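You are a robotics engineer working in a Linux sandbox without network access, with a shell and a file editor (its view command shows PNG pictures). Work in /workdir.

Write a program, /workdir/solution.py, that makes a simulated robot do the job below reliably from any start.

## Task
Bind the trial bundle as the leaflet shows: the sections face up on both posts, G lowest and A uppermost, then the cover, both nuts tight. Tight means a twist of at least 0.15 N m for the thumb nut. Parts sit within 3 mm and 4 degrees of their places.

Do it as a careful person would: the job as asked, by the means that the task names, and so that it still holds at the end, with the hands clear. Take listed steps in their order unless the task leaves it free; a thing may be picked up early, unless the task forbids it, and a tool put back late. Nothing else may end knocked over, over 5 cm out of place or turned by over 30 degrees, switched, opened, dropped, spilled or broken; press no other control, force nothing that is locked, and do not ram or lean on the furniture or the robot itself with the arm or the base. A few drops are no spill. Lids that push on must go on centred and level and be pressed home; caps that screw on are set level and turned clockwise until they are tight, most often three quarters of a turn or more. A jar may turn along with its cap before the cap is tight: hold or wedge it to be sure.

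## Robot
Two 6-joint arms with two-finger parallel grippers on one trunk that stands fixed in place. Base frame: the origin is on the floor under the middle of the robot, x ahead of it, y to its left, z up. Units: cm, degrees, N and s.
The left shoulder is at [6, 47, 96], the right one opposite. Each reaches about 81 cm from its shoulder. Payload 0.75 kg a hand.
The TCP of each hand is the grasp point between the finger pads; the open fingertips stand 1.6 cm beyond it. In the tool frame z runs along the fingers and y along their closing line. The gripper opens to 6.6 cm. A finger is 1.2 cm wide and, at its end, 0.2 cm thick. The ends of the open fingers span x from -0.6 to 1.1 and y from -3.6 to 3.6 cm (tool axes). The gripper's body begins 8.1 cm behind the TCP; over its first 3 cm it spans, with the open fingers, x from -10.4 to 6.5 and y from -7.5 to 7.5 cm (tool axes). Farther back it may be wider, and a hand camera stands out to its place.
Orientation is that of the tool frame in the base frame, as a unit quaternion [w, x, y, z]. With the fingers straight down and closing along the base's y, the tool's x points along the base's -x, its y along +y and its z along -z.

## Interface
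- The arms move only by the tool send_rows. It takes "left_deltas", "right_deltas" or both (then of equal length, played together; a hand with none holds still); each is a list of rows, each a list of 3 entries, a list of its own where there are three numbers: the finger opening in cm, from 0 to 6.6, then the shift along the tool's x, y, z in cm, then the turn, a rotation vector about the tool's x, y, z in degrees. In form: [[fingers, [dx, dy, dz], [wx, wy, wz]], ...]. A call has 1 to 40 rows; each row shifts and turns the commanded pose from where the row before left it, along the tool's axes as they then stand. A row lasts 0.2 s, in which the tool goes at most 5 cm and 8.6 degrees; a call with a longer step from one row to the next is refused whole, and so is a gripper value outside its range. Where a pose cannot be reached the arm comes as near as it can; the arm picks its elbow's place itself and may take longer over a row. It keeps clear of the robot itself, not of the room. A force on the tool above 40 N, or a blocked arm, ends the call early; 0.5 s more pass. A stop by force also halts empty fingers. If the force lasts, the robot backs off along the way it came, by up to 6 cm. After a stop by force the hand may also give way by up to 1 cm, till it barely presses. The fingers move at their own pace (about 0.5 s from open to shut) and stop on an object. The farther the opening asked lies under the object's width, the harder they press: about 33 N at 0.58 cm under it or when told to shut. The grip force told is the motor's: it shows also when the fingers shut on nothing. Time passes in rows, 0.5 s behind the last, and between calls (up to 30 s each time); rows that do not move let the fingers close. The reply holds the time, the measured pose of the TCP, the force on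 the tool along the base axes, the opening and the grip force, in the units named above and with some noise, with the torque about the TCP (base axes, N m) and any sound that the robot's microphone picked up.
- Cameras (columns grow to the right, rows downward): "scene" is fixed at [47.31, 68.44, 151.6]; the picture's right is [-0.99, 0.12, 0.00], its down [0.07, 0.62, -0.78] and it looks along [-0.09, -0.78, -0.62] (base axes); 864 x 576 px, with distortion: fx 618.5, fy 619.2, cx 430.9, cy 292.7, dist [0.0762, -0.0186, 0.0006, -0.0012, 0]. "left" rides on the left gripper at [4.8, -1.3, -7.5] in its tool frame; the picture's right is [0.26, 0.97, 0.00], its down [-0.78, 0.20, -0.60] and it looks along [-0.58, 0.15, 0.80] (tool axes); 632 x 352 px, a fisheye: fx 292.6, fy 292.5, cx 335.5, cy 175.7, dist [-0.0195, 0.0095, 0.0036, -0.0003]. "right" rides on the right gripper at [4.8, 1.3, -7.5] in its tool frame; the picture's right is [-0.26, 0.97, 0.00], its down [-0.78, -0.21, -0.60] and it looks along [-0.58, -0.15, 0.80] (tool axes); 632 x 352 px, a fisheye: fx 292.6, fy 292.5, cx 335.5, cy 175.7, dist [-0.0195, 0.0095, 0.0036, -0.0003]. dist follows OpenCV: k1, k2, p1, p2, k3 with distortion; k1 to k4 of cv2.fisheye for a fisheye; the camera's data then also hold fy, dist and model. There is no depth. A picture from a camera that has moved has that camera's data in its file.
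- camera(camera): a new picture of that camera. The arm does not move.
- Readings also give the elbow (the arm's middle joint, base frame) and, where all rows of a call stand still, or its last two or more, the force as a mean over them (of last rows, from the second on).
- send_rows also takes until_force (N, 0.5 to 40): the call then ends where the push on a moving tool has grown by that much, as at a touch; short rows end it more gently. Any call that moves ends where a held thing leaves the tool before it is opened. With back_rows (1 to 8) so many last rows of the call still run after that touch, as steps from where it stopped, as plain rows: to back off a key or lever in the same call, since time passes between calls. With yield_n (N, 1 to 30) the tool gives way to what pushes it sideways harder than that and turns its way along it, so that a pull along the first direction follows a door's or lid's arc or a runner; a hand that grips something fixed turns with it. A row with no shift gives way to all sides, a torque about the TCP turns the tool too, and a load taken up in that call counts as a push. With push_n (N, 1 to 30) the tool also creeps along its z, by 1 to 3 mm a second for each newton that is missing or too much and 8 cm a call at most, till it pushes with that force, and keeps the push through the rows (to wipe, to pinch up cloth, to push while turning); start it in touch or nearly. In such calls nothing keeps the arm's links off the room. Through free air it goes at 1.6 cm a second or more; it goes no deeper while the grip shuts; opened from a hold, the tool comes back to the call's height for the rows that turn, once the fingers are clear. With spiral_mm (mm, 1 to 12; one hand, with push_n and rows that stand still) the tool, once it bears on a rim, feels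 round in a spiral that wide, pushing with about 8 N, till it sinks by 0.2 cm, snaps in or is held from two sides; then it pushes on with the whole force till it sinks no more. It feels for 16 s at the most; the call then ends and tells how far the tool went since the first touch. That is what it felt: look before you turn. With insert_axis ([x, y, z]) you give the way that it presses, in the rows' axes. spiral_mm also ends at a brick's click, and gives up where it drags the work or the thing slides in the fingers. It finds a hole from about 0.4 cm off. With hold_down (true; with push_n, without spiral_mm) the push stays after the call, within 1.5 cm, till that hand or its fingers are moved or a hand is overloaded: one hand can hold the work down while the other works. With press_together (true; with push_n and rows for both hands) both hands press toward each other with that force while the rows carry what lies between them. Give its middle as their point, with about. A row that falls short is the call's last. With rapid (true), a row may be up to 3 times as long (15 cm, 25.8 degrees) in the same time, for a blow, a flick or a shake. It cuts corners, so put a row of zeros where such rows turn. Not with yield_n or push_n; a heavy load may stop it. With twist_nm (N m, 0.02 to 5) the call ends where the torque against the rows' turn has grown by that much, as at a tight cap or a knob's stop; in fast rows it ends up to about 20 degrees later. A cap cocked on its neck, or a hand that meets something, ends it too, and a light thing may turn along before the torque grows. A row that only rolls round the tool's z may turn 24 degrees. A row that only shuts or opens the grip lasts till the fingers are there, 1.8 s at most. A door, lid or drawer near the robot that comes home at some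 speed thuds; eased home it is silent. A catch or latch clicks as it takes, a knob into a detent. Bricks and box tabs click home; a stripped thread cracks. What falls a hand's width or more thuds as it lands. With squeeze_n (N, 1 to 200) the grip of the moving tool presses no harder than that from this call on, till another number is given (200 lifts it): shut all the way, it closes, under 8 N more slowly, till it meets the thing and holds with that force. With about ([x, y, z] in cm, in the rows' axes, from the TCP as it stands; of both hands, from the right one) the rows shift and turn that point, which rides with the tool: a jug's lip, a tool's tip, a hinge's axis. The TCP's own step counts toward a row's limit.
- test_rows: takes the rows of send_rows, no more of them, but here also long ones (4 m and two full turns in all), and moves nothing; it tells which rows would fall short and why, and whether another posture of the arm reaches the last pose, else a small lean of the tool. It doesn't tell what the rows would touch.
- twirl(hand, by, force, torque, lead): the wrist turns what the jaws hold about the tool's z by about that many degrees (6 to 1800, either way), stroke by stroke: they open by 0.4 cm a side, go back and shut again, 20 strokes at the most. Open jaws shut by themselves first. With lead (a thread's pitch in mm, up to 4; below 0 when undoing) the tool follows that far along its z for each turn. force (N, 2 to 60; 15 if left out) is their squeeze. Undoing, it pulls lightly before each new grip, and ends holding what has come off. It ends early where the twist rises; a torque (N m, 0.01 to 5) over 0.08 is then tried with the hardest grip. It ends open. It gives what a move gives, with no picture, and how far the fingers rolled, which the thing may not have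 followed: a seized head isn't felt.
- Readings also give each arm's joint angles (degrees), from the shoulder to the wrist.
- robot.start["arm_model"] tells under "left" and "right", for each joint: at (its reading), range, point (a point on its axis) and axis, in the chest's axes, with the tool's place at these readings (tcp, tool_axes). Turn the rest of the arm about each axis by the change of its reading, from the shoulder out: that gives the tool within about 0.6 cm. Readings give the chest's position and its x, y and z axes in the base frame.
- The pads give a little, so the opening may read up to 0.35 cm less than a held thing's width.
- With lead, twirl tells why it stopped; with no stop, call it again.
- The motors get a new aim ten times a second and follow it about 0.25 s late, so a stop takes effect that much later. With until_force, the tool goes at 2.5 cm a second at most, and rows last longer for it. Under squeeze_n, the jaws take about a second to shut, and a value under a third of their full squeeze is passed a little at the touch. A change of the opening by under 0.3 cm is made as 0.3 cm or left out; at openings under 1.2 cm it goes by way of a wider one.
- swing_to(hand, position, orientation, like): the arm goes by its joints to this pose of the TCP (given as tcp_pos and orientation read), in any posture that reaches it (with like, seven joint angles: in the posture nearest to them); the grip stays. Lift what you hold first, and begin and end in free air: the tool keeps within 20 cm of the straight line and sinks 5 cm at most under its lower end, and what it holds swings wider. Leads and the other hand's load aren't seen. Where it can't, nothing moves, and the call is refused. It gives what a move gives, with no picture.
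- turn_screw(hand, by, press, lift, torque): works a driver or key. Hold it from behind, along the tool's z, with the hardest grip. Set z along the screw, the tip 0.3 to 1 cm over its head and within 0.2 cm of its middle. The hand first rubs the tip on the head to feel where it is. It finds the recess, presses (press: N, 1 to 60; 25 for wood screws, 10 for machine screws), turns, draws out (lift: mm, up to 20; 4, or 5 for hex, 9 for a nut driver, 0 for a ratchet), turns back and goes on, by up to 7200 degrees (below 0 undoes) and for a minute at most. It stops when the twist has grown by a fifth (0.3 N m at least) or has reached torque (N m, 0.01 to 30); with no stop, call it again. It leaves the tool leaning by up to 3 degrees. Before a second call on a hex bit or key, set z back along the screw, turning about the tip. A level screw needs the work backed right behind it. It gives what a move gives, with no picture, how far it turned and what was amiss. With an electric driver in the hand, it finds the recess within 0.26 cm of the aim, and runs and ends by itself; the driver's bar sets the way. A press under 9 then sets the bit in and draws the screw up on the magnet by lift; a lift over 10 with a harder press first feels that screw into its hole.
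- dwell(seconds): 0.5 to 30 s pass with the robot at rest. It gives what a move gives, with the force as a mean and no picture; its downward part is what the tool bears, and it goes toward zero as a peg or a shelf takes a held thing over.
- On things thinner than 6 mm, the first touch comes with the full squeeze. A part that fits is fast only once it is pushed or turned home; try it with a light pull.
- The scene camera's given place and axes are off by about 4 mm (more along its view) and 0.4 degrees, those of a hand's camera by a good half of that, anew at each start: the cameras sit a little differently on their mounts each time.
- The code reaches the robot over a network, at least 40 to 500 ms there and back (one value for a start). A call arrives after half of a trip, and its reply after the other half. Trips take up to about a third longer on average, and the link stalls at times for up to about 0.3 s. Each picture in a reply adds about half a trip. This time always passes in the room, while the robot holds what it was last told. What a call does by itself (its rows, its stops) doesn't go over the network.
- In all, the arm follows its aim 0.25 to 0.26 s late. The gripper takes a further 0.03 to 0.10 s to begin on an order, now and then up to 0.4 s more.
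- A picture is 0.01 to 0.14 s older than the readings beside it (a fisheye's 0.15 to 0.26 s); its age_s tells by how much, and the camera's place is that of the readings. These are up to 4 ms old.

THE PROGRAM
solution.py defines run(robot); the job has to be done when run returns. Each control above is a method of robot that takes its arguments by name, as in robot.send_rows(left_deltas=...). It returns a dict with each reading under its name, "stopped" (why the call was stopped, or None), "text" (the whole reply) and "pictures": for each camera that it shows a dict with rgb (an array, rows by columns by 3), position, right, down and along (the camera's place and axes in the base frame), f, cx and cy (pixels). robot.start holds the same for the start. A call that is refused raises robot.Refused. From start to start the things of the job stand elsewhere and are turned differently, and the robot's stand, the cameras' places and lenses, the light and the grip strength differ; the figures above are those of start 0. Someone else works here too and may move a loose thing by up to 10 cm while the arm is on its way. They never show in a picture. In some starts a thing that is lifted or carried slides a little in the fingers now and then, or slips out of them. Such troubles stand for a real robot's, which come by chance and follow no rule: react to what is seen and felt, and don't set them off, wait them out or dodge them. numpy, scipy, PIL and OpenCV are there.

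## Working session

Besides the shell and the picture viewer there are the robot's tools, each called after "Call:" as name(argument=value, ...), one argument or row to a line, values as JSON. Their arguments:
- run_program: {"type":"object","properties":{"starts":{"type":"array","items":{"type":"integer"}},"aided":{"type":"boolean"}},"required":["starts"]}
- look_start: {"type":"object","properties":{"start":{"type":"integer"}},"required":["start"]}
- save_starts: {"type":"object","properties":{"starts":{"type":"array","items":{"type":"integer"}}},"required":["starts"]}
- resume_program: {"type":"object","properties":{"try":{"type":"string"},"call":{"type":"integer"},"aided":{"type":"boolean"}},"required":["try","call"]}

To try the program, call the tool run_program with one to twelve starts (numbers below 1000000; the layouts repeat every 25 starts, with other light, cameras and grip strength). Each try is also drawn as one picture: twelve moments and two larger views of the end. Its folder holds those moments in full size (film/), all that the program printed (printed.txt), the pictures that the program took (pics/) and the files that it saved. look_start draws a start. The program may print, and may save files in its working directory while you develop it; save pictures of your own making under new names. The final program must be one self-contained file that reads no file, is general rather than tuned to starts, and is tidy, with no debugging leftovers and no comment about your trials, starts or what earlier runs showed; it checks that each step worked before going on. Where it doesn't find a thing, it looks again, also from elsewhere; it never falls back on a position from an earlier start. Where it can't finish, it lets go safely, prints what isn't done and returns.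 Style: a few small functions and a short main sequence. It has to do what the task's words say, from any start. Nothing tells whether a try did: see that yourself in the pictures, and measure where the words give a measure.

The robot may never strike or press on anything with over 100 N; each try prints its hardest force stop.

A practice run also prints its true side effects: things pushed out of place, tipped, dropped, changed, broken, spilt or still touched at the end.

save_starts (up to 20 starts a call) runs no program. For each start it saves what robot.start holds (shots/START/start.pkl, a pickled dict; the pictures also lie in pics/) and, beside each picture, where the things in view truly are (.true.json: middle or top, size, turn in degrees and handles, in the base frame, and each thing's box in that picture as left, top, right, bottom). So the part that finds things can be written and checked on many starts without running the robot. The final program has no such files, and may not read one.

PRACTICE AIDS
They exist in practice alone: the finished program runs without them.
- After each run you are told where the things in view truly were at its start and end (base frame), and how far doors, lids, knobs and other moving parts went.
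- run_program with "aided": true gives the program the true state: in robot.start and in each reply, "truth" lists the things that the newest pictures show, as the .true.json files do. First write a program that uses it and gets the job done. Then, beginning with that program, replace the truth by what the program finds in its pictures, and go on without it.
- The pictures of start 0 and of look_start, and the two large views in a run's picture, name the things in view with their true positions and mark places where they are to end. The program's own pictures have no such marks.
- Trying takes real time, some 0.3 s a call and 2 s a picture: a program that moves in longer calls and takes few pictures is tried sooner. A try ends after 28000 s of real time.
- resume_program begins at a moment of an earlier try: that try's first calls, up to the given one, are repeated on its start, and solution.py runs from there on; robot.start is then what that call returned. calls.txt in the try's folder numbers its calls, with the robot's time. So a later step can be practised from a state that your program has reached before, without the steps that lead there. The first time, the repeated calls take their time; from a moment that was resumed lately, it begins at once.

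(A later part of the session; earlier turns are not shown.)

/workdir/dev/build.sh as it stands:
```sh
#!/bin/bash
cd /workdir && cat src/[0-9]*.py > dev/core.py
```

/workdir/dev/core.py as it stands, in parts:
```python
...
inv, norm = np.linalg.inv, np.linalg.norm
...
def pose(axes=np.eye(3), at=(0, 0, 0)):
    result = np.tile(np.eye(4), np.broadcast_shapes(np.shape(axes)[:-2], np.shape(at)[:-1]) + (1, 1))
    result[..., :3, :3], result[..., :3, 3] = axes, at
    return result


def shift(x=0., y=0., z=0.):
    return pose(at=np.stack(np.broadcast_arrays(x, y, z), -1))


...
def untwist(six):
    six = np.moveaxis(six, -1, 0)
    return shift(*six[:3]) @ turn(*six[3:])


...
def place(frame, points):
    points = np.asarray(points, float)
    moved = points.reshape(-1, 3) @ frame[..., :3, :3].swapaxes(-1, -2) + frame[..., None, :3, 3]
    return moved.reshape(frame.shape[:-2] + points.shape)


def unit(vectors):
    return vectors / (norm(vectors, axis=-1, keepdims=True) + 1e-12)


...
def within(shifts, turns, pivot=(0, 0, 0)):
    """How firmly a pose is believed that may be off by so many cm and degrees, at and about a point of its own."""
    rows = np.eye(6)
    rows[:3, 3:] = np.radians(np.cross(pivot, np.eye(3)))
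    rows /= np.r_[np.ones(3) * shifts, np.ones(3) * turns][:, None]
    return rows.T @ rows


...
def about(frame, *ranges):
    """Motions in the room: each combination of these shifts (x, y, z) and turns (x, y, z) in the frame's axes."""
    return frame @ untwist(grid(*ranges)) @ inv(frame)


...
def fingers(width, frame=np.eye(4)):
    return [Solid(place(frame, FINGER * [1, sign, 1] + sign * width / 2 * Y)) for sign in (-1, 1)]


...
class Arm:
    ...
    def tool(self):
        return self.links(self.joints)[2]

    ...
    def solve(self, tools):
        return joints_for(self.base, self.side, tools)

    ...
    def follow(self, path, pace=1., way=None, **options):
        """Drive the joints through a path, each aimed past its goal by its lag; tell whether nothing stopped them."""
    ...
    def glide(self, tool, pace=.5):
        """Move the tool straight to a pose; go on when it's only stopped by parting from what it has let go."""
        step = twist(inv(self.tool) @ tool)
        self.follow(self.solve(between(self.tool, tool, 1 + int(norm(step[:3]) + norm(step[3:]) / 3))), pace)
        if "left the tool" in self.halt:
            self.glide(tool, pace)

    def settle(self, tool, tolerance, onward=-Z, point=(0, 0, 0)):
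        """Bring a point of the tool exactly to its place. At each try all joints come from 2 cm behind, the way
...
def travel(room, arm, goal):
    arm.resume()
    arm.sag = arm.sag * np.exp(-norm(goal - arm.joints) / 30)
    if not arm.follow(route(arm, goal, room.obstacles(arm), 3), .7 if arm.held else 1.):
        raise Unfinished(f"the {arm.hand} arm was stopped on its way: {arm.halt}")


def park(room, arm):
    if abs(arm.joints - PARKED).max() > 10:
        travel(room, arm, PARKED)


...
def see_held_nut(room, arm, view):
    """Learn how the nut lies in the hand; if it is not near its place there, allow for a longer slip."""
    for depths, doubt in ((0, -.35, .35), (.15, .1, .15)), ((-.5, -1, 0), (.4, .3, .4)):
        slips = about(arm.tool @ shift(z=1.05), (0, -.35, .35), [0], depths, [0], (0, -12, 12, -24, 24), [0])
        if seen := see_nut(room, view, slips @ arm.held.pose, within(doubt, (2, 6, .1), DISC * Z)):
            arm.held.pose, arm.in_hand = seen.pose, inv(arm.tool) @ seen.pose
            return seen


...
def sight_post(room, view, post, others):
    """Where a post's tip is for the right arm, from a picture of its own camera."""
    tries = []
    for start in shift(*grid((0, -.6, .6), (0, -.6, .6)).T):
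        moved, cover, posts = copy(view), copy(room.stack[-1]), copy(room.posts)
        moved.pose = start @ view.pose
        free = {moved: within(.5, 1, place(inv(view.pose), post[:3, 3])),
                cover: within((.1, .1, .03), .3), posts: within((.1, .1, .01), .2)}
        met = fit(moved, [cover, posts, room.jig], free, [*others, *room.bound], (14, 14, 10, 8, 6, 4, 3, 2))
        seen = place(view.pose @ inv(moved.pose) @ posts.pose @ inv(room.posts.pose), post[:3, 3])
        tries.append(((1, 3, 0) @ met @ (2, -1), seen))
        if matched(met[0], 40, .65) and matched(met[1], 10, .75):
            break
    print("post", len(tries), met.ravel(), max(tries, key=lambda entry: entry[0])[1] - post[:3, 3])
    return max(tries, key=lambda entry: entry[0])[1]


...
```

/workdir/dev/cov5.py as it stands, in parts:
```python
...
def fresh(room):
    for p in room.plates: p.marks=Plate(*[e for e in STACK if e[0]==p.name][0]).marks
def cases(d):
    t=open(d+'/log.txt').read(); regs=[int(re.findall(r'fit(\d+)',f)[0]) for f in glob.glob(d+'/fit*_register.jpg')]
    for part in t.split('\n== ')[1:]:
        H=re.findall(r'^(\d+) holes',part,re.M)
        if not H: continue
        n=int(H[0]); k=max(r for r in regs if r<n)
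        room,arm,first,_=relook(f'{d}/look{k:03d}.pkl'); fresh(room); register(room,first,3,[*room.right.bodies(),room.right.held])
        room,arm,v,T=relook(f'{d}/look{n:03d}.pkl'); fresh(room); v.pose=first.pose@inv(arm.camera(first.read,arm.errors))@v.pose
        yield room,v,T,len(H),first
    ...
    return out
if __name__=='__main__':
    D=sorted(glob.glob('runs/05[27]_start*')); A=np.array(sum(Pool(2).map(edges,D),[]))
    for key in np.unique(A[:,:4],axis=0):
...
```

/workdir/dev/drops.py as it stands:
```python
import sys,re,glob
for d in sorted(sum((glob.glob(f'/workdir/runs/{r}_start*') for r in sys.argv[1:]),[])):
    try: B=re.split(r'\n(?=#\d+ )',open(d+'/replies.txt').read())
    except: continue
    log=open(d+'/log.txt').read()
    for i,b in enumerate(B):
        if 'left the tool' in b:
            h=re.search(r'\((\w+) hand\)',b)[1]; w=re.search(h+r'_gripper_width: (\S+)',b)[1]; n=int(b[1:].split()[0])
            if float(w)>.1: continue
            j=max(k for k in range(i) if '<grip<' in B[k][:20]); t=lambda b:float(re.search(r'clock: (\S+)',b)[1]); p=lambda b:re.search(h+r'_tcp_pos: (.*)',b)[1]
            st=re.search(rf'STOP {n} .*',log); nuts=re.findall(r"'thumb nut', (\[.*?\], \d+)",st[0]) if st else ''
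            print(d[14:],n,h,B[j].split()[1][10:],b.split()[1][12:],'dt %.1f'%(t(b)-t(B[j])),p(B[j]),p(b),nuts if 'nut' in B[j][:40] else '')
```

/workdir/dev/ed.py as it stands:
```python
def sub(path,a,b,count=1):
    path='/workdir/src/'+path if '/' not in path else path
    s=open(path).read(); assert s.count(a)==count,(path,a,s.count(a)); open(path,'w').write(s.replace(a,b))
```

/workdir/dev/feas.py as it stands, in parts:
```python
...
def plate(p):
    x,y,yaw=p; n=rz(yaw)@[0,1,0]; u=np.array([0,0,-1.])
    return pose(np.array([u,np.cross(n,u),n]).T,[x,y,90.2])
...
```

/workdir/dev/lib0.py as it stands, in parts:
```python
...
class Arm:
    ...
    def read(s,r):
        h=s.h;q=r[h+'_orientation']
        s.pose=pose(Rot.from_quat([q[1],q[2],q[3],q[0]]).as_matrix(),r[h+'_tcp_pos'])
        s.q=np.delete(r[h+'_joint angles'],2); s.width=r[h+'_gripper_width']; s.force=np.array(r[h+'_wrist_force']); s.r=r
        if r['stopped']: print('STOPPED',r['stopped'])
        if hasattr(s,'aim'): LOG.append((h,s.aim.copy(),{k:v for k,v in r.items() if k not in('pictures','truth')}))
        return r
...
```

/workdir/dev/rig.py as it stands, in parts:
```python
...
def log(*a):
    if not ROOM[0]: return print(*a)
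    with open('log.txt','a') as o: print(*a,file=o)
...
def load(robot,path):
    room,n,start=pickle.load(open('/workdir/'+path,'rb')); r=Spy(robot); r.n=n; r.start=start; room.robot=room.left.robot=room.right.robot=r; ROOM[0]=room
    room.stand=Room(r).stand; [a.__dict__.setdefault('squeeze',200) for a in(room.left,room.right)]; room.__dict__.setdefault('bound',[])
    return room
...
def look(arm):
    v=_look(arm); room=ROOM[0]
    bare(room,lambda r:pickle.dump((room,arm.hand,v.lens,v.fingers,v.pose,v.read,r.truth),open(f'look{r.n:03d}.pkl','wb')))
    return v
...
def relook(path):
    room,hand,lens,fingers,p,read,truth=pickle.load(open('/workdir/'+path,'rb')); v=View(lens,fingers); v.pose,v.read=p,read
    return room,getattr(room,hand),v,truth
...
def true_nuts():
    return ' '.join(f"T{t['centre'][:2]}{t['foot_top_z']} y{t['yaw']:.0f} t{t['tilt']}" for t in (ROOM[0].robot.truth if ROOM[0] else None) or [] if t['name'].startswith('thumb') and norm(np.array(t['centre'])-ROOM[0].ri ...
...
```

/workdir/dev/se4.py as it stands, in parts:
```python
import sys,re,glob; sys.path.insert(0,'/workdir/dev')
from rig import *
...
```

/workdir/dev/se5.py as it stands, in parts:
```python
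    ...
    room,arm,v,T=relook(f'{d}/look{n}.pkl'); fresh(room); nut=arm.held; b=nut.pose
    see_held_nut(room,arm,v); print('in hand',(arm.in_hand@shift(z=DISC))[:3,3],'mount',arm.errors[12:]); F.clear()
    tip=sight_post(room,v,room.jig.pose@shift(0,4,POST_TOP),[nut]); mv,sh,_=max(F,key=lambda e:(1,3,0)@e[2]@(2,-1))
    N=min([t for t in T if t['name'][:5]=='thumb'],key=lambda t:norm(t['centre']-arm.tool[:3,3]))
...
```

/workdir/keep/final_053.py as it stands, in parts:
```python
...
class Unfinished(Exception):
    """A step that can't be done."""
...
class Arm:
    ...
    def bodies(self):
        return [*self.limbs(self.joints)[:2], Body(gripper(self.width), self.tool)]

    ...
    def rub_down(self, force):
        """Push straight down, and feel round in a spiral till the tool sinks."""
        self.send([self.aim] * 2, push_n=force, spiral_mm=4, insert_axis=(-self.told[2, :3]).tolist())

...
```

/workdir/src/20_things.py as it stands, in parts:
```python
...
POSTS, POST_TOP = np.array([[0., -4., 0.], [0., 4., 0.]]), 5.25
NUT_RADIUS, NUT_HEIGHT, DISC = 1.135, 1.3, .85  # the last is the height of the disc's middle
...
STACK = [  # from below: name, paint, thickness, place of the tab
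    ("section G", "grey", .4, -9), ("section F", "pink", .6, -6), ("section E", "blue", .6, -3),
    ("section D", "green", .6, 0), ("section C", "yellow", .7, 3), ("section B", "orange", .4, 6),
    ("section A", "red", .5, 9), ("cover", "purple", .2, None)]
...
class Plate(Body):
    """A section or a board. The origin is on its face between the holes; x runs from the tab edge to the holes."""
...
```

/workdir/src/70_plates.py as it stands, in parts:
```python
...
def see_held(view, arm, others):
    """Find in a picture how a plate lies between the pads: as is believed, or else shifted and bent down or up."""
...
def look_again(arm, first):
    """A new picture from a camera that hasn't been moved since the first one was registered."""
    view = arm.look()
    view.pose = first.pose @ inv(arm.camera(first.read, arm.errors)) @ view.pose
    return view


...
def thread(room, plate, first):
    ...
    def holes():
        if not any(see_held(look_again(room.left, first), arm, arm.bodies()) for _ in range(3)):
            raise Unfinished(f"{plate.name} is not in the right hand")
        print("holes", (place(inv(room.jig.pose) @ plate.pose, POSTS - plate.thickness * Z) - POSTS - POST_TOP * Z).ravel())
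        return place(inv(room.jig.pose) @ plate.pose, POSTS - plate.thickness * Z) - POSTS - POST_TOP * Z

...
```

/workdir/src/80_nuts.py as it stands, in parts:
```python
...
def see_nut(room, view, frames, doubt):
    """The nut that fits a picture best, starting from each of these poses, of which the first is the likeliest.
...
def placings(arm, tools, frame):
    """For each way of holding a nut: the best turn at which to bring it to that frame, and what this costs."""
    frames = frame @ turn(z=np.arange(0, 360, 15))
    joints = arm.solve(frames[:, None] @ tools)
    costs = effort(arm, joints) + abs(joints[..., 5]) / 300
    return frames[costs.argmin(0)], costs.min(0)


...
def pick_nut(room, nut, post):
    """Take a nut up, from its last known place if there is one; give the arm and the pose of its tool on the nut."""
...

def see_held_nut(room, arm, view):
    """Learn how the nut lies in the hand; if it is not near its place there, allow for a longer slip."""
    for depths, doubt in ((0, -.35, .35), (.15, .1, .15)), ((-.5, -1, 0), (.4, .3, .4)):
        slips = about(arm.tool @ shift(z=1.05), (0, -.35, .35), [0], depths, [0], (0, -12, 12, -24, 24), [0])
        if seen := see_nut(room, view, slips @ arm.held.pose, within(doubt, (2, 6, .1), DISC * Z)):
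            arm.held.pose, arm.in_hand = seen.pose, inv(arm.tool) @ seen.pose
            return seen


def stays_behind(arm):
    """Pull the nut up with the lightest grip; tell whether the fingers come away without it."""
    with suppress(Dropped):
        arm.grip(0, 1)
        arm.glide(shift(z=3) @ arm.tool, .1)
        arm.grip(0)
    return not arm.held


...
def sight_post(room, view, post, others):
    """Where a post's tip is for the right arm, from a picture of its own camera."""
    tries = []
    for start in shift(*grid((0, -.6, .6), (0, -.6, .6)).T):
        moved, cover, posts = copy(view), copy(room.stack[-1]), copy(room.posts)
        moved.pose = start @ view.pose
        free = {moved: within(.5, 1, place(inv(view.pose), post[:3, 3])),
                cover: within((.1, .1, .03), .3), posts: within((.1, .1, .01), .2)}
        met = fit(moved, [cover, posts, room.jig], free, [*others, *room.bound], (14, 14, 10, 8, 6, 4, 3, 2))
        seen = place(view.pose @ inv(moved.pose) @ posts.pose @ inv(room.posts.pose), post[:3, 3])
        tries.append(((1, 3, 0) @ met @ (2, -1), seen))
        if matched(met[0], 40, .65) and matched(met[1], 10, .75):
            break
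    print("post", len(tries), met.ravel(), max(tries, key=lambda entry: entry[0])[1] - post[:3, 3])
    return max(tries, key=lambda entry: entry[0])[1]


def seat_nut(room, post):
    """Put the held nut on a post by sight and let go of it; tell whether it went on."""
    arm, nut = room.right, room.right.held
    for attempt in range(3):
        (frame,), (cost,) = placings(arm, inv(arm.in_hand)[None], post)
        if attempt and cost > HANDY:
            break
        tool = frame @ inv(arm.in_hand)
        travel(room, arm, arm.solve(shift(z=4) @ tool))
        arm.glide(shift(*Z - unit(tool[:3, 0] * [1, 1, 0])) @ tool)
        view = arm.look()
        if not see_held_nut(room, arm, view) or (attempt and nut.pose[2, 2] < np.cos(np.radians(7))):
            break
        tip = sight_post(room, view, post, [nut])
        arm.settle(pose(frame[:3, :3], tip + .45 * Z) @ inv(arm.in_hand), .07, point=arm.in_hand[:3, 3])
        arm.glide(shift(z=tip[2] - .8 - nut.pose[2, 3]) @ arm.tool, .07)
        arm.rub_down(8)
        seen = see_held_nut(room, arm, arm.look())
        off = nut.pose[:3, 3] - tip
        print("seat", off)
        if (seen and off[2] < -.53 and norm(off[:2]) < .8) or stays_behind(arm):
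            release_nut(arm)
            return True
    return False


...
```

View /workdir/view/a.png

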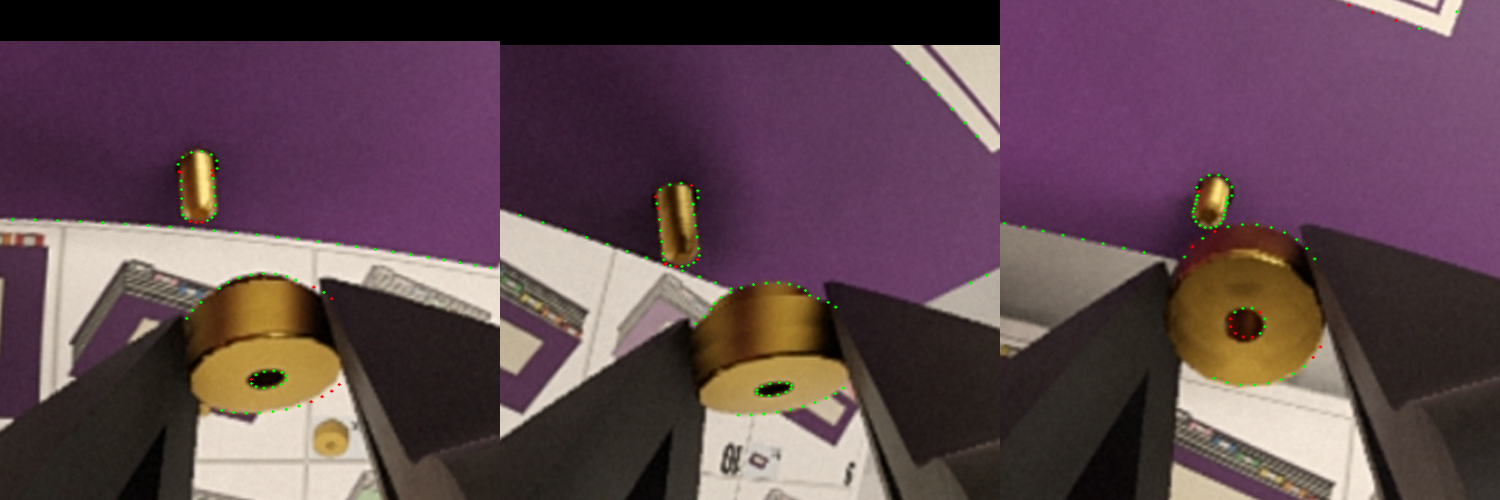

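```bash
cd /workdir && cat > dev/se6.py <<'EOF'
from cov5 import *
import inspect
def variant(subs):
    for name in 'sight_post','see_held_nut':
        s=SRC[name]
        for a,b in subs: s=s.replace(a,b)
        exec(s,core.__dict__)
SRC={n:inspect.getsource(getattr(core,n)) for n in('sight_post','see_held_nut')}
def one(a):
    d,subs,fr,mask=a; variant(subs); out=[]; seen=set()
    for k in re.findall(r'^(\d+) post ',open(d+'/log.txt').read(),re.M):
        room,arm,v,T=relook(f'{d}/look{int(k):03d}.pkl'); nut=arm.held
        if fr: fresh(room)
        if mask: v.fingers=fingers(arm.width,inv(arm.mount@untwist(arm.errors[12:])))
        N=min([t for t in T if t['name'][:5]=='thumb'],key=lambda t:norm(t['centre']-arm.tool[:3,3])); c=[t for t in T if t['name'][:4]=='back']
        if not c or not core.see_held_nut(room,arm,v): continue
        posts=np.array(c[0]['centre'])+POSTS+[6.2,0,2.75]; i=norm(posts-N['centre'],axis=1).argmin()
        tip=core.sight_post(room,v,room.jig.pose@shift(*POSTS[i]+POST_TOP*Z),[nut])
        e=(np.array(N['centre'])-posts[i])-(place(nut.pose,.65*Z)-tip); s=unit(tip-v.pose[:3,3])
        out.append([*e,e@s,s[2]])
    return out
if __name__=='__main__':
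  D=sorted(glob.glob('runs/05[27]_start*'))
  for name,subs,fr,mask in [('old',[],0,0),('label',[],1,0),('mask',[],1,1),('post.25',[('within(.5, 1,','within(.25, 1,')],1,0),('post.15',[('within(.5, 1,','within(.15, 1,')],1,0),('rot.4',[('within(.5, 1,','within(.5, .4,')],1,0),
    ('nut.3',[('(.15, .1, .15)','(.3, .2, .3)')],1,0),('nut.08',[('(.15, .1, .15)','(.08, .08, .08)')],1,0),('cover.05',[('(.1, .1, .03), .3','(.05, .05, .03), .5'),('(.1, .1, .01), .2','(.02, .02, .01), .1')],1,0)]:
    A=np.array(sum(Pool(2).map(one,[(d,subs,fr,mask) for d in D]),[]))
    print(name,len(A),'mean',A[:,:4].mean(0),'sd',A[:,:4].std(0),'xy',np.percentile(norm(A[:,:2],axis=1),[50,75,90,100]))
EOF
time python3 dev/se6.py
```

```text
old 48 mean [ 0.03 -0.01  0.12 -0.08] sd [0.1  0.07 0.11 0.17] xy [0.07 0.12 0.18 0.48]
label 48 mean [ 0.   -0.02  0.16 -0.13] sd [0.09 0.05 0.11 0.15] xy [0.08 0.11 0.16 0.31]
mask 48 mean [ 0.01 -0.02  0.15 -0.12] sd [0.11 0.05 0.12 0.16] xy [0.07 0.11 0.17 0.46]
post.25 48 mean [ 0.01 -0.02  0.15 -0.12] sd [0.09 0.05 0.11 0.14] xy [0.07 0.1  0.16 0.3 ]
post.15 48 mean [ 0.02 -0.02  0.13 -0.1 ] sd [0.11 0.06 0.11 0.16] xy [0.08 0.13 0.21 0.36]
rot.4 48 mean [ 0.01 -0.02  0.15 -0.12] sd [0.09 0.05 0.11 0.15] xy [0.07 0.11 0.17 0.32]
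nut.3 48 mean [-0.   -0.02  0.16 -0.14] sd [0.08 0.05 0.1  0.13] xy [0.07 0.11 0.15 0.21]
nut.08 48 mean [ 0.01 -0.03  0.14 -0.11] sd [0.1  0.05 0.12 0.16] xy [0.08 0.12 0.17 0.3 ]
cover.05 48 mean [-0.01 -0.03  0.16 -0.14] sd [0.1  0.06 0.12 0.16] xy [0.08 0.12 0.19 0.35]
real	3m6.650s
user	5m33.772s
sys	0m5.849s
```

```bash
cd /workdir && python3 - <<'EOF'
import sys; sys.path.insert(0,'/workdir/dev')
from ed import sub
s=open('/workdir/src/80_nuts.py').read()
a=s.index('def see_held_nut'); b=s.index('def stays_behind')
sub('80_nuts.py',s[a:b],'''def see_held_nut(room, arm, view):
    slips = about(arm.tool @ shift(z=1.05), (0, -.4, .4), [0], (0, -.4, .4, -.8), [0], (0, -12, 12, -24, 24), [0])
    if seen := see_nut(room, view, slips @ arm.held.pose, within((.3, .2, .3), (2, 6, .1), DISC * Z)):
        arm.held.pose, arm.in_hand = seen.pose, inv(arm.tool) @ seen.pose
    return seen


''')
sub('80_nuts.py','within(.5, 1, place','within(.35, 1, place')
EOF
dev/build.sh; cat > solution.py <<'EOF'
import sys; sys.path.insert(0,'/workdir/dev')
import os; os.environ['OMP_NUM_THREADS']=os.environ['OPENBLAS_NUM_THREADS']='1'
from rig import *
def run(robot):
    room=load(robot,'runs/052_start553/ck_r.pkl')
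    for p in room.plates: p.marks=Plate(*[e for e in STACK if e[0]==p.name][0]).marks
    park(room,room.left); post=room.jig.pose@shift(*(POSTS[0]+POST_TOP*Z))
    arm,tool=pick_nut(room,None,post); nut=arm.held
    try:
      for sweep in 0,.15,.28:
        (frame,),_=placings(arm,inv(arm.in_hand)[None],post); tool=frame@inv(arm.in_hand)
        travel(room,arm,arm.solve(shift(z=4)@tool)); arm.glide(shift(*Z-unit(tool[:3,0]*[1,1,0]))@tool)
        view=arm.look(); see_held_nut(room,arm,view); tip=sight_post(room,view,post,[nut]); print('sweep',sweep,true_nuts(),(arm.in_hand@shift(z=DISC))[:3,3])
        for r in .12,.22,.32:
            o=''
            for a in range(0,360,90):
                t=tip+r*np.array([np.cos(np.radians(a)),np.sin(np.radians(a)),0])
                arm.settle(pose(frame[:3,:3],t+.45*Z)@inv(arm.in_hand),.07,point=arm.in_hand[:3,3])
                top=shift(z=tip[2]-nut.pose[2,3])@arm.tool
                path=[shift(sweep*np.cos(i*np.pi/4),sweep*np.sin(i*np.pi/4),-.1-i/40)@top for i in range(17)] if sweep else []
                arm.follow(arm.solve(np.array([*path,shift(z=-.6)@top])),.04 if sweep else .07)
                o+=f"  {nut.pose[2,3]-tip[2]:.2f}/{arm.reply['right_wrist_force'][2]:.0f}"
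                arm.glide(shift(z=1.3)@arm.tool,.2)
            print(r,o)
    except Exception as e: print(traceback.format_exc())
EOF
```

```text
(no output)
```

Call:
resume_program(
  try="runs/052_start553",
  call=505,
  aided=true,
)

```text
start 553: the program ran to its end; ended at 1355 s after 265 calls; force stops 0; side effects: tb nut0 is still touched; picture: runs/058_start553/film.png
truly, at the start (base frame, cm): costs section middle [48.0, 15.0, 83.5], turned 158.0 degrees; exhibits section middle [38.7, -34.0, 83.5], turned 30.0 degrees; letters section middle [52.1, 25.2, 83.5], turned 158.0 degrees; reports section middle [44.2, -43.5, 83.5], turned 30.0 degrees; statements section middle [46.0, 9.9, 83.5], turned 158.0 degrees; orders section middle [41.4, -38.8, 83.5], turned 30.0 degrees; pleadings section middle [50.1, 20.1, 83.5], turned 158.0 degrees; front cover middle [47.0, -48.3, 83.1], turned 30.0 degrees; thumb nut middle [31.6, -20.9, 74.6], turned 79.0 degrees; thumb nut middle [45.0, -0.3, 74.6], turned 115.0 degrees; back board middle [48.5, -15.0, 82.7], turned -90.0 degrees; paper sorter middle [49.0, 17.5, 76.5], turned -112.0 degrees; paper sorter middle [42.8, -41.2, 76.5], turned -60.0 degrees
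truly, at the end (base frame, cm): costs section middle [47.7, -15.2, 80.5], turned -90.0 degrees; exhibits section middle [47.7, -15.2, 81.0], turned -89.0 degrees; letters section middle [47.7, -15.1, 81.6], turned -90.0 degrees; reports section middle [47.6, -15.2, 82.2], turned -90.0 degrees; statements section middle [47.6, -15.1, 82.8], turned -90.0 degrees; orders section middle [47.6, -15.1, 83.4], turned -90.0 degrees; pleadings section middle [47.6, -15.2, 83.8], turned -90.0 degrees; front cover middle [48.3, -15.2, 84.2], turned -90.0 degrees; thumb nut middle [54.7, -19.4, 87.1], turned -37.0 degrees; thumb nut middle [45.0, -0.3, 74.6], turned 115.0 degrees; back board middle [48.4, -15.1, 82.7], turned -90.0 degrees; leaflet middle [77.2, -13.3, 87.3], turned -83.0 degrees; paper sorter middle [42.8, -41.2, 76.5], turned -60.0 degrees; paper sorter middle [49.0, 17.6, 76.5], turned -112.0 degrees
sweep 0 T[55.6, -18.5][86.0, 87.5] y-37 t3 [-0.04  0.02  1.21]
0.12   -0.52/2  -0.59/3  -0.54/3  -0.53/3
0.22   -0.24/10  -0.28/13  -0.30/12  -0.31/12
0.32   -0.35/12  -0.34/10  -0.34/12  -0.33/8
sweep 0.15 T[55.5, -18.6][86.6, 87.9] y-38 t0 [-0.02 -0.01  1.15]
0.12   -0.69/1  -0.64/0  -0.33/2  -0.59/-0
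0.22   -0.29/3  -0.27/3  -0.30/4  -0.29/3
0.32   -0.29/3  -0.30/2  -0.31/1  -0.32/3
sweep 0.28 T[55.6, -18.6][86.7, 88.0] y-38 t1 [-0.03  0.02  1.11]
0.12   -0.87/-2  -0.23/3  -0.61/-1  -0.85/-3
0.22   -0.65/-1  -0.82/-1  -0.43/-1  -0.80/2
0.32   -0.13/3  -0.17/2  -0.43/-0  -0.09/2
```

```bash
cd /workdir && cp keep/final_053.py solution.py && python3 - <<'EOF'
import sys; sys.path.insert(0,'/workdir/dev')
from ed import sub
sub('80_nuts.py','''        arm.rub_down(8)
        seen = see_held_nut(room, arm, arm.look())
        off = nut.pose[:3, 3] - tip
        print("seat", off)
        if (seen and off[2] < -.53 and norm(off[:2]) < .8) or stays_behind(arm):
''','''        slid_on = nut.pose[2, 3] < tip[2] - .55
        print("slid", nut.pose[:3, 3] - tip, arm.reply["right_wrist_force"])
        arm.rub_down(8)
        seen_on = see_held_nut(room, arm, arm.look()) and nut.pose[2, 3] < tip[2] - .55
        print("seat", nut.pose[:3, 3] - tip)
        if (slid_on and seen_on) or stays_behind(arm):
''')
sub('70_plates.py','''        if not any(see_held(look_again(room.left, first), arm, arm.bodies()) for _ in range(3)):
            raise Unfinished(f"{plate.name} is not in the right hand")
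''','''        if not any(see_held(look_again(room.left, first), arm, arm.bodies()) for _ in range(2)):
            return np.full((2, 3), np.inf)
''')
EOF
dev/build.sh; python3 dev/drops.py 04? 05? | cut -c1-200
```

```text
040_start20 618 right pick_nut glide dt 2.0 [37.84, -31.51, 76.36] [38.14, -32.13, 81.45] ['[44.6, -18.9, 84.9], 0', '[38.1, -35.5, 74.6], 180']
040_start30 89 right clasp glide dt 2.5 [34.99, -50.09, 89.08] [34.99, -50.22, 95.03] 
041_start56 120 right clasp glide dt 2.1 [51.36, -43.28, 88.67] [51.48, -43.33, 94.32] 
041_start56 523 right clasp glide dt 2.2 [50.63, -59.52, 89.39] [50.89, -59.79, 95.25] 
048_start300 967 right screw_down stroke dt 7.2 [59.15, -5.42, 85.73] [59.59, -4.95, 88.02] 
048_start304 168 left clasp travel dt 6.2 [32.5, 9.29, 89.31] [28.87, 0.11, 107.26] 
048_start308 812 right screw_down stroke dt 5.7 [54.82, -11.78, 86.4] [53.26, -11.06, 86.45] 
048_start320 485 right pick_nut travel dt 3.9 [23.25, -10.51, 76.19] [26.03, -6.64, 89.61] ['[19.4, 6.4, 74.6], 180', '[37.7, -31.5, 74.6], 0']
048_start320 522 right pick_nut travel dt 2.8 [36.67, -14.59, 86.17] [36.98, -14.49, 91.44] ['[37.0, -14.6, 85.0], 180', '[37.7, -31.5, 74.6], 0']
049_start500 937 right screw_down stroke dt 5.9 [58.93, -5.9, 85.64] [59.07, -5.07, 87.68] 
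049_start501 577 right pick_nut glide dt 1.9 [37.07, -31.33, 76.04] [35.0, -31.14, 80.42] ['[54.8, -28.9, 84.9], 0', '[36.6, -30.9, 74.6], 0']
049_start502 45 left clasp travel dt 7.9 [37.82, 3.82, 89.8] [25.31, -2.95, 104.65] 
050_start529 697 right pick_nut glide dt 2.0 [29.27, -24.94, 76.11] [28.76, -24.66, 81.25] ['[49.7, -24.1, 84.9], 0', '[28.8, -17.9, 74.6], 180']
050_start529 868 right screw_down stroke dt 4.1 [49.89, -15.96, 86.25] [50.71, -16.85, 86.35] 
050_start540 291 left clasp glide dt 2.2 [44.88, 4.3, 88.95] [44.87, 4.2, 94.42] 
052_start550 123 right clasp glide dt 2.5 [57.62, -33.75, 88.96] [57.67, -33.92, 94.34] 
056_start553 651 right stays_behind glide dt 2.6 [54.7, -18.84, 86.0] [55.12, -18.72, 89.39] 
056_start553 896 right stays_behind glide dt 2.6 [54.65, -10.79, 86.17] [54.93, -10.69, 89.51] 
057_start630 339 right clasp glide dt 3.9 [37.95, -54.84, 89.05] [38.06, -54.98, 101.38] 
057_start632 281 right clasp glide dt 2.3 [38.54, -58.09, 88.7] [38.84, -58.22, 94.65] 
057_start640 124 right clasp glide dt 2.1 [44.86, -35.33, 88.99] [44.96, -35.29, 94.25] 
057_start640 727 right pick_nut glide dt 2.0 [28.35, -17.88, 76.2] [27.66, -17.62, 81.24] ['[31.2, -16.3, 74.6], 180', '[49.7, -19.0, 84.9], 0']
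057_start640 777 right pick_nut glide dt 2.2 [42.36, -13.69, 86.6] [44.39, -13.72, 91.54] ['[41.6, -14.3, 85.0], 0', '[49.7, -19.0, 84.9], 0']
057_start643 788 right pick_nut travel dt 5.0 [30.1, -5.81, 76.32] [37.6, 2.51, 90.02] ['[24.7, -15.9, 74.6], 180', '[54.6, -18.9, 84.9], 0']
```

```bash
cd /workdir && rm -rf keep/src_059 && cp -r src keep/src_059 && cp dev/sol_main.py solution.py
```

```text
(no output)
```

Call:
run_program(
  starts=[601,632,650,652,658,660,661,666,669,670,671,673],
  aided=true,
)

```text
start 601: the program ran to its end; ended at 1585 s after 855 calls; force stops 0; side effects: none; picture: runs/059_start601/film.png
truly, at the start (base frame, cm): costs section middle [40.8, 3.5, 83.5], turned -153.0 degrees; exhibits section middle [44.3, -49.7, 83.5], turned -18.0 degrees; letters section middle [35.9, 13.3, 83.5], turned -153.0 degrees; reports section middle [40.9, -60.2, 83.5], turned -18.0 degrees; statements section middle [43.3, -1.4, 83.5], turned -153.0 degrees; orders section middle [42.6, -55.0, 83.5], turned -18.0 degrees; pleadings section middle [38.4, 8.4, 83.5], turned -153.0 degrees; front cover middle [39.2, -65.5, 83.1], turned -18.0 degrees; thumb nut middle [38.7, -16.4, 74.6], turned -33.0 degrees; thumb nut middle [37.8, -30.5, 74.6], turned -178.0 degrees; paper sorter middle [39.6, 5.9, 76.5], turned -63.0 degrees; back board middle [48.5, -25.0, 82.7], turned -90.0 degrees
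truly, at the end (base frame, cm): costs section middle [47.9, -25.0, 80.5], turned -90.0 degrees; exhibits section middle [47.9, -25.0, 80.9], turned -90.0 degrees; letters section middle [47.9, -24.9, 81.5], turned -90.0 degrees; reports section middle [47.9, -24.8, 82.2], turned -90.0 degrees; statements section middle [47.9, -24.9, 82.8], turned -90.0 degrees; orders section middle [47.9, -24.9, 83.4], turned -90.0 degrees; pleadings section middle [47.9, -24.9, 83.8], turned -90.0 degrees; front cover middle [48.6, -24.9, 84.2], turned -90.0 degrees; thumb nut middle [54.8, -28.9, 84.9], turned -106.0 degrees; thumb nut middle [54.8, -20.9, 84.9], turned 112.0 degrees
  STOP 559 send_rows stopped in row 5 (right hand): the held thing left the tool; the comma
DONE

start 632: the program ran to its end; ended at 1777 s after 914 calls; force stops 0; side effects: none; picture: runs/059_start632/film.png
truly, at the start (base frame, cm): costs section middle [47.7, 2.5, 83.5], turned 167.0 degrees; exhibits section middle [41.5, -47.7, 83.5], turned -15.0 degrees; letters section middle [50.2, 13.2, 83.5], turned 167.0 degrees; reports section middle [38.7, -58.3, 83.5], turned -15.0 degrees; statements section middle [46.5, -2.9, 83.5], turned 167.0 degrees; orders section middle [40.1, -53.0, 83.5], turned -15.0 degrees; pleadings section middle [48.9, 7.8, 83.5], turned 167.0 degrees; front cover middle [37.3, -63.7, 83.1], turned -15.0 degrees; thumb nut middle [34.0, -39.5, 74.6], turned 163.0 degrees; thumb nut middle [40.5, -40.2, 74.6], turned 117.0 degrees; back board middle [43.5, -25.0, 82.7], turned -90.0 degrees; leaflet middle [65.7, -30.5, 87.3], turned -84.0 degrees; paper sorter middle [39.4, -55.7, 76.5], turned -105.0 degrees
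truly, at the end (base frame, cm): costs section middle [42.8, -25.1, 80.5], turned -90.0 degrees; exhibits section middle [42.8, -25.1, 81.0], turned -90.0 degrees; letters section middle [42.8, -25.1, 81.5], turned -90.0 degrees; reports section middle [42.8, -25.1, 82.2], turned -90.0 degrees; statements section middle [42.8, -25.1, 82.8], turned -90.0 degrees; orders section middle [42.9, -25.1, 83.4], turned -90.0 degrees; pleadings section middle [42.8, -25.1, 83.8], turned -90.0 degrees; front cover middle [43.5, -25.2, 84.2], turned -89.0 degrees; thumb nut middle [49.7, -21.1, 84.9], turned -9.0 degrees; thumb nut middle [49.7, -29.1, 84.9], turned -43.0 degrees
DONE

start 650: the program ran to its end; ended at 1731 s after 1091 calls; force stops 0; side effects: none; picture: runs/059_start650/film.png
truly, at the start (base frame, cm): costs section middle [42.5, 14.3, 83.5], turned -165.0 degrees; exhibits section middle [57.6, -33.9, 83.5], turned -24.0 degrees; letters section middle [39.7, 24.9, 83.5], turned -165.0 degrees; reports section middle [53.1, -43.9, 83.5], turned -24.0 degrees; statements section middle [43.9, 8.9, 83.5], turned -165.0 degrees; orders section middle [55.4, -38.9, 83.5], turned -24.0 degrees; pleadings section middle [41.1, 19.6, 83.5], turned -165.0 degrees; front cover middle [50.9, -49.0, 83.1], turned -24.0 degrees; thumb nut middle [58.0, -25.0, 74.6], turned -169.0 degrees; thumb nut middle [38.1, -22.7, 74.6], turned 101.0 degrees; back board middle [53.5, -10.0, 82.7], turned -90.0 degrees; paper sorter middle [41.8, 16.9, 76.5], turned -75.0 degrees
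truly, at the end (base frame, cm): costs section middle [52.7, -10.0, 80.4], turned -90.0 degrees; exhibits section middle [52.7, -10.0, 80.9], turned -90.0 degrees; letters section middle [52.8, -10.0, 81.5], turned -90.0 degrees; reports section middle [52.7, -10.0, 82.2], turned -90.0 degrees; statements section middle [52.8, -10.0, 82.8], turned -90.0 degrees; orders section middle [52.8, -9.9, 83.4], turned -90.0 degrees; pleadings section middle [52.8, -9.9, 83.8], turned -90.0 degrees; front cover middle [53.5, -9.9, 84.2], turned -90.0 degrees; thumb nut middle [59.6, -14.0, 84.9], turned -4.0 degrees; thumb nut middle [59.6, -6.0, 84.9], turned -76.0 degrees
DONE

start 652: the program ran to its end; ended at 1881 s after 917 calls; force stops 0; side effects: none; picture: runs/059_start652/film.png
truly, at the start (base frame, cm): costs section middle [45.7, 8.5, 83.5], turned -164.0 degrees; exhibits section middle [41.9, -36.2, 83.5], turned -11.0 degrees; letters section middle [42.6, 19.1, 83.5], turned -164.0 degrees; reports section middle [39.7, -46.9, 83.5], turned -11.0 degrees; statements section middle [47.2, 3.2, 83.5], turned -164.0 degrees; orders section middle [40.8, -41.6, 83.5], turned -11.0 degrees; pleadings section middle [44.2, 13.8, 83.5], turned -164.0 degrees; front cover middle [38.6, -52.3, 83.1], turned -11.0 degrees; thumb nut middle [40.4, -6.0, 74.6], turned -70.0 degrees; thumb nut middle [40.6, -21.3, 74.6], turned -74.0 degrees; paper sorter middle [44.9, 11.2, 76.5], turned -74.0 degrees; back board middle [53.5, -20.0, 82.7], turned -90.0 degrees
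truly, at the end (base frame, cm): costs section middle [52.9, -19.9, 80.5], turned -90.0 degrees; exhibits section middle [52.8, -19.9, 80.9], turned -90.0 degrees; letters section middle [52.9, -19.9, 81.5], turned -90.0 degrees; reports section middle [52.9, -20.0, 82.2], turned -90.0 degrees; statements section middle [52.9, -19.8, 82.8], turned -90.0 degrees; orders section middle [52.9, -19.9, 83.4], turned -90.0 degrees; pleadings section middle [52.9, -19.7, 83.8], turned -91.0 degrees; front cover middle [53.6, -19.8, 84.2], turned -90.0 degrees; thumb nut middle [59.8, -23.9, 84.9], turned -97.0 degrees; thumb nut middle [59.8, -15.9, 84.9], turned 167.0 degrees
DONE

start 658: the program ran to its end; ended at 1720 s after 894 calls; force stops 0; side effects: none; picture: runs/059_start658/film.png
truly, at the start (base frame, cm): costs section middle [47.2, 11.7, 83.5], turned 178.0 degrees; exhibits section middle [42.2, -37.3, 83.5], turned -10.0 degrees; letters section middle [47.7, 22.7, 83.5], turned 178.0 degrees; reports section middle [40.4, -48.1, 83.5], turned -10.0 degrees; statements section middle [47.0, 6.2, 83.5], turned 178.0 degrees; orders section middle [41.3, -42.7, 83.5], turned -10.0 degrees; pleadings section middle [47.4, 17.2, 83.5], turned 178.0 degrees; front cover middle [39.4, -53.5, 83.1], turned -10.0 degrees; thumb nut middle [36.1, -18.1, 74.6], turned -93.0 degrees; thumb nut middle [31.8, -4.4, 74.6], turned -78.0 degrees; back board middle [48.5, -15.0, 82.7], turned -90.0 degrees; paper sorter middle [47.3, 14.4, 76.5], turned -92.0 degrees; paper sorter middle [40.8, -45.4, 76.5], turned -100.0 degrees
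truly, at the end (base frame, cm): costs section middle [47.9, -15.0, 80.5], turned -90.0 degrees; exhibits section middle [47.8, -15.0, 80.9], turned -90.0 degrees; letters section middle [47.8, -14.9, 81.5], turned -90.0 degrees; reports section middle [47.9, -15.0, 82.2], turned -90.0 degrees; statements section middle [47.8, -15.1, 82.8], turned -90.0 degrees; orders section middle [47.8, -15.1, 83.4], turned -90.0 degrees; pleadings section middle [47.8, -15.0, 83.8], turned -90.0 degrees; front cover middle [48.5, -14.9, 84.2], turned -91.0 degrees; thumb nut middle [54.7, -19.1, 84.9], turned -170.0 degrees; thumb nut middle [54.8, -11.1, 84.9], turned 147.0 degrees
DONE

start 660: the program ran to its end; ended at 1550 s after 822 calls; force stops 0; side effects: none; picture: runs/059_start660/film.png
truly, at the start (base frame, cm): costs section middle [48.8, 8.7, 83.5], turned 175.0 degrees; exhibits section middle [47.8, -44.9, 83.5], turned -31.0 degrees; letters section middle [49.8, 19.7, 83.5], turned 175.0 degrees; reports section middle [42.1, -54.3, 83.5], turned -31.0 degrees; statements section middle [48.4, 3.3, 83.5], turned 175.0 degrees; orders section middle [45.0, -49.6, 83.5], turned -31.0 degrees; pleadings section middle [49.3, 14.2, 83.5], turned 175.0 degrees; front cover middle [39.2, -59.0, 83.1], turned -31.0 degrees; thumb nut middle [30.7, -10.5, 74.6], turned -147.0 degrees; thumb nut middle [50.6, -36.4, 74.6], turned 178.0 degrees; paper sorter middle [43.5, -52.0, 76.5], turned -121.0 degrees; paper sorter middle [49.1, 11.5, 76.5], turned -95.0 degrees
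truly, at the end (base frame, cm): costs section middle [42.8, -19.9, 80.5], turned -90.0 degrees; exhibits section middle [42.8, -19.9, 81.0], turned -90.0 degrees; letters section middle [42.8, -19.9, 81.5], turned -90.0 degrees; reports section middle [42.8, -19.9, 82.2], turned -90.0 degrees; statements section middle [42.8, -20.0, 82.8], turned -90.0 degrees; orders section middle [42.8, -19.9, 83.4], turned -90.0 degrees; pleadings section middle [42.8, -19.9, 83.8], turned -90.0 degrees; front cover middle [43.5, -20.0, 84.2], turned -90.0 degrees; thumb nut middle [49.7, -24.0, 84.9], turned -157.0 degrees; thumb nut middle [49.7, -16.0, 84.9], turned -12.0 degrees
DONE

start 661: the program ran to its end; ended at 1586 s after 924 calls; force stops 0; side effects: none; picture: runs/059_start661/film.png
truly, at the start (base frame, cm): costs section middle [41.9, 3.9, 83.5], turned -178.0 degrees; exhibits section middle [58.3, -42.7, 83.5], turned 19.0 degrees; letters section middle [41.5, 14.9, 83.5], turned -178.0 degrees; reports section middle [61.8, -53.2, 83.5], turned 19.0 degrees; statements section middle [42.2, -1.6, 83.5], turned -178.0 degrees; orders section middle [60.0, -48.0, 83.5], turned 19.0 degrees; pleadings section middle [41.7, 9.4, 83.5], turned -178.0 degrees; front cover middle [63.5, -58.4, 83.1], turned 19.0 degrees; thumb nut middle [43.2, -14.7, 74.6], turned -59.0 degrees; paper sorter middle [41.8, 6.6, 76.5], turned -88.0 degrees
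truly, at the end (base frame, cm): costs section middle [52.7, -20.0, 80.5], turned -90.0 degrees; exhibits section middle [52.7, -19.9, 80.9], turned -90.0 degrees; letters section middle [52.7, -20.0, 81.5], turned -90.0 degrees; reports section middle [52.7, -19.8, 82.2], turned -90.0 degrees; statements section middle [52.7, -20.0, 82.8], turned -90.0 degrees; orders section middle [52.7, -19.8, 83.4], turned -90.0 degrees; pleadings section middle [52.7, -20.0, 83.8], turned -90.0 degrees; front cover middle [53.4, -19.8, 84.2], turned -91.0 degrees; thumb nut middle [59.6, -15.9, 84.9], turned 171.0 degrees; thumb nut middle [59.6, -23.9, 84.9], turned -23.0 degrees
DONE

start 666: the program ran to its end; ended at 605 s after 355 calls; force stops 0; side effects: none; picture: runs/059_start666/film.png
truly, at the start (base frame, cm): costs section middle [48.8, 8.5, 83.5], turned -165.0 degrees; exhibits section middle [52.8, -44.0, 83.5], turned -5.0 degrees; letters section middle [45.9, 19.1, 83.5], turned -165.0 degrees; reports section middle [51.8, -55.0, 83.5], turned -5.0 degrees; statements section middle [50.2, 3.2, 83.5], turned -165.0 degrees; orders section middle [52.3, -49.5, 83.5], turned -5.0 degrees; pleadings section middle [47.3, 13.8, 83.5], turned -165.0 degrees; front cover middle [51.4, -60.5, 83.1], turned -5.0 degrees; thumb nut middle [27.0, -19.8, 74.6], turned -21.0 degrees; thumb nut middle [29.8, -9.1, 74.6], turned -149.0 degrees; paper sorter middle [48.0, 11.2, 76.5], turned -75.0 degrees; paper sorter middle [52.1, -52.2, 76.5], turned -95.0 degrees
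truly, at the end (base frame, cm): costs section middle [42.7, -20.1, 80.5], turned -90.0 degrees; exhibits section middle [42.7, -20.2, 81.0], turned -90.0 degrees; letters section middle [42.7, -20.2, 81.6], turned -90.0 degrees; reports section middle [42.8, -19.1, 83.9], turned -91.0 degrees; statements section middle [50.2, 3.2, 83.5], turned -165.0 degrees; orders section middle [52.3, -49.5, 83.5], turned -5.0 degrees; pleadings section middle [47.3, 13.8, 83.5], turned -165.0 degrees; front cover middle [51.4, -60.5, 83.1], turned -5.0 degrees; thumb nut middle [27.0, -19.8, 74.6], turned -21.0 degrees; thumb nut middle [29.8, -9.1, 74.6], turned -149.0 degrees
FAIL 343 Unfinished("section D doesn't go onto the posts") lay<run

start 669: the program ran to its end; ended at 1685 s after 961 calls; force stops 0; side effects: none; picture: runs/059_start669/film.png
truly, at the start (base frame, cm): costs section middle [41.1, 7.3, 83.5], turned -176.0 degrees; exhibits section middle [42.4, -41.2, 83.5], turned 4.0 degrees; letters section middle [40.3, 18.3, 83.5], turned -176.0 degrees; reports section middle [43.1, -52.2, 83.5], turned 4.0 degrees; statements section middle [41.5, 1.8, 83.5], turned -176.0 degrees; orders section middle [42.8, -46.7, 83.5], turned 4.0 degrees; pleadings section middle [40.7, 12.8, 83.5], turned -176.0 degrees; front cover middle [43.5, -57.7, 83.1], turned 4.0 degrees; thumb nut middle [40.9, -5.0, 74.6], turned -129.0 degrees; thumb nut middle [61.0, -36.4, 74.6], turned 0.0 degrees; paper sorter middle [40.9, 10.1, 76.5], turned -86.0 degrees; back board middle [53.5, -20.0, 82.7], turned -90.0 degrees
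truly, at the end (base frame, cm): costs section middle [52.7, -19.9, 80.4], turned -90.0 degrees; exhibits section middle [52.8, -19.9, 80.9], turned -90.0 degrees; letters section middle [52.8, -20.0, 81.5], turned -90.0 degrees; reports section middle [52.8, -19.9, 82.2], turned -90.0 degrees; statements section middle [52.8, -19.9, 82.8], turned -90.0 degrees; orders section middle [52.8, -19.9, 83.4], turned -90.0 degrees; pleadings section middle [52.8, -19.9, 83.8], turned -90.0 degrees; front cover middle [53.5, -19.8, 84.2], turned -91.0 degrees; thumb nut middle [59.7, -23.9, 84.9], turned -139.0 degrees; thumb nut middle [59.7, -15.9, 84.9], turned 153.0 degrees
DONE

start 670: the program ran to its end; ended at 1616 s after 865 calls; force stops 0; side effects: none; picture: runs/059_start670/film.png
truly, at the start (base frame, cm): costs section middle [37.3, 13.5, 83.5], turned -176.0 degrees; exhibits section middle [42.6, -38.9, 83.5], turned 21.0 degrees; letters section middle [36.6, 24.4, 83.5], turned -176.0 degrees; reports section middle [46.5, -49.2, 83.5], turned 21.0 degrees; statements section middle [37.6, 8.0, 83.5], turned -176.0 degrees; orders section middle [44.5, -44.1, 83.5], turned 21.0 degrees; pleadings section middle [36.9, 18.9, 83.5], turned -176.0 degrees; front cover middle [48.4, -54.4, 83.1], turned 21.0 degrees; thumb nut middle [23.7, -11.1, 74.6], turned 84.0 degrees; thumb nut middle [37.7, -31.5, 74.6], turned -2.0 degrees; paper sorter middle [37.1, 16.2, 76.5], turned -86.0 degrees; paper sorter middle [45.5, -46.7, 76.5], turned -69.0 degrees
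truly, at the end (base frame, cm): costs section middle [37.9, -15.1, 80.5], turned -90.0 degrees; exhibits section middle [37.8, -15.0, 81.0], turned -90.0 degrees; letters section middle [37.8, -15.1, 81.5], turned -90.0 degrees; reports section middle [37.8, -15.0, 82.2], turned -90.0 degrees; statements section middle [37.8, -15.1, 82.8], turned -90.0 degrees; orders section middle [37.8, -15.0, 83.4], turned -90.0 degrees; pleadings section middle [37.8, -15.1, 83.8], turned -90.0 degrees; front cover middle [38.5, -14.9, 84.2], turned -91.0 degrees; thumb nut middle [44.7, -19.1, 84.9], turned -148.0 degrees; thumb nut middle [44.8, -11.1, 84.9], turned -142.0 degrees
DONE

start 671: the program ran to its end; ended at 1831 s after 932 calls; force stops 0; side effects: none; picture: runs/059_start671/film.png
truly, at the start (base frame, cm): costs section middle [43.9, 8.8, 83.5], turned 173.0 degrees; exhibits section middle [51.8, -44.3, 83.5], turned -13.0 degrees; letters section middle [45.2, 19.7, 83.5], turned 173.0 degrees; reports section middle [49.4, -55.0, 83.5], turned -13.0 degrees; statements section middle [43.3, 3.3, 83.5], turned 173.0 degrees; orders section middle [50.6, -49.7, 83.5], turned -13.0 degrees; pleadings section middle [44.6, 14.2, 83.5], turned 173.0 degrees; front cover middle [48.2, -60.4, 83.1], turned -13.0 degrees; thumb nut middle [31.3, -14.4, 74.6], turned 172.0 degrees; thumb nut middle [51.7, -35.6, 74.6], turned -94.0 degrees; paper sorter middle [44.3, 11.5, 76.5], turned -97.0 degrees; paper sorter middle [50.0, -52.4, 76.5], turned -103.0 degrees
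truly, at the end (base frame, cm): costs section middle [42.8, -20.1, 80.5], turned -90.0 degrees; exhibits section middle [42.8, -20.0, 80.9], turned -90.0 degrees; letters section middle [42.8, -20.1, 81.5], turned -90.0 degrees; reports section middle [42.8, -20.1, 82.2], turned -90.0 degrees; statements section middle [42.8, -20.1, 82.8], turned -90.0 degrees; orders section middle [42.8, -20.1, 83.4], turned -90.0 degrees; pleadings section middle [42.8, -20.1, 83.8], turned -90.0 degrees; front cover middle [43.4, -20.0, 84.2], turned -90.0 degrees; thumb nut middle [49.7, -24.1, 84.9], turned 84.0 degrees; thumb nut middle [49.7, -16.1, 84.9], turned 74.0 degrees
  STOP 58 send_rows stopped in row 5 (left hand): the held thing left the tool; the comman
  STOP 73 send_rows stopped in row 5 (left hand): the held thing left the tool; the comman
DONE

start 673: the program ran to its end; ended at 1899 s after 953 calls; force stops 0; side effects: none; picture: runs/059_start673/film.png
truly, at the start (base frame, cm): costs section middle [44.2, 14.5, 83.5], turned -179.0 degrees; exhibits section middle [46.1, -39.5, 83.5], turned 13.0 degrees; letters section middle [43.9, 25.5, 83.5], turned -179.0 degrees; reports section middle [48.6, -50.2, 83.5], turned 13.0 degrees; statements section middle [44.3, 9.0, 83.5], turned -179.0 degrees; orders section middle [47.3, -44.8, 83.5], turned 13.0 degrees; pleadings section middle [44.1, 20.0, 83.5], turned -179.0 degrees; front cover middle [49.9, -55.5, 83.1], turned 13.0 degrees; thumb nut middle [31.6, -25.4, 74.6], turned 154.0 degrees; thumb nut middle [36.2, -13.9, 74.6], turned 75.0 degrees; paper sorter middle [48.0, -47.5, 76.5], turned -77.0 degrees; paper sorter middle [44.1, 17.3, 76.5], turned -89.0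 degrees
truly, at the end (base frame, cm): costs section middle [47.7, -15.0, 80.5], turned -90.0 degrees; exhibits section middle [47.7, -15.1, 81.0], turned -89.0 degrees; letters section middle [47.7, -15.1, 81.5], turned -89.0 degrees; reports section middle [47.7, -15.0, 82.2], turned -90.0 degrees; statements section middle [47.7, -15.0, 82.8], turned -90.0 degrees; orders section middle [47.7, -14.9, 83.4], turned -90.0 degrees; pleadings section middle [47.7, -14.9, 83.8], turned -90.0 degrees; front cover middle [48.4, -15.0, 84.2], turned -90.0 degrees; thumb nut middle [54.6, -11.0, 84.9], turned -50.0 degrees; thumb nut middle [54.6, -19.0, 84.9], turned 17.0 degrees
  STOP 445 send_rows stopped in row 9 (right hand): the force on the tool changed by as muc
  STOP 606 send_rows stopped in row 5 (right hand): the held thing left the tool; the comma
  STOP 726 send_rows stopped in row 4 (right hand): the held thing left the tool; the comma
DONE
```

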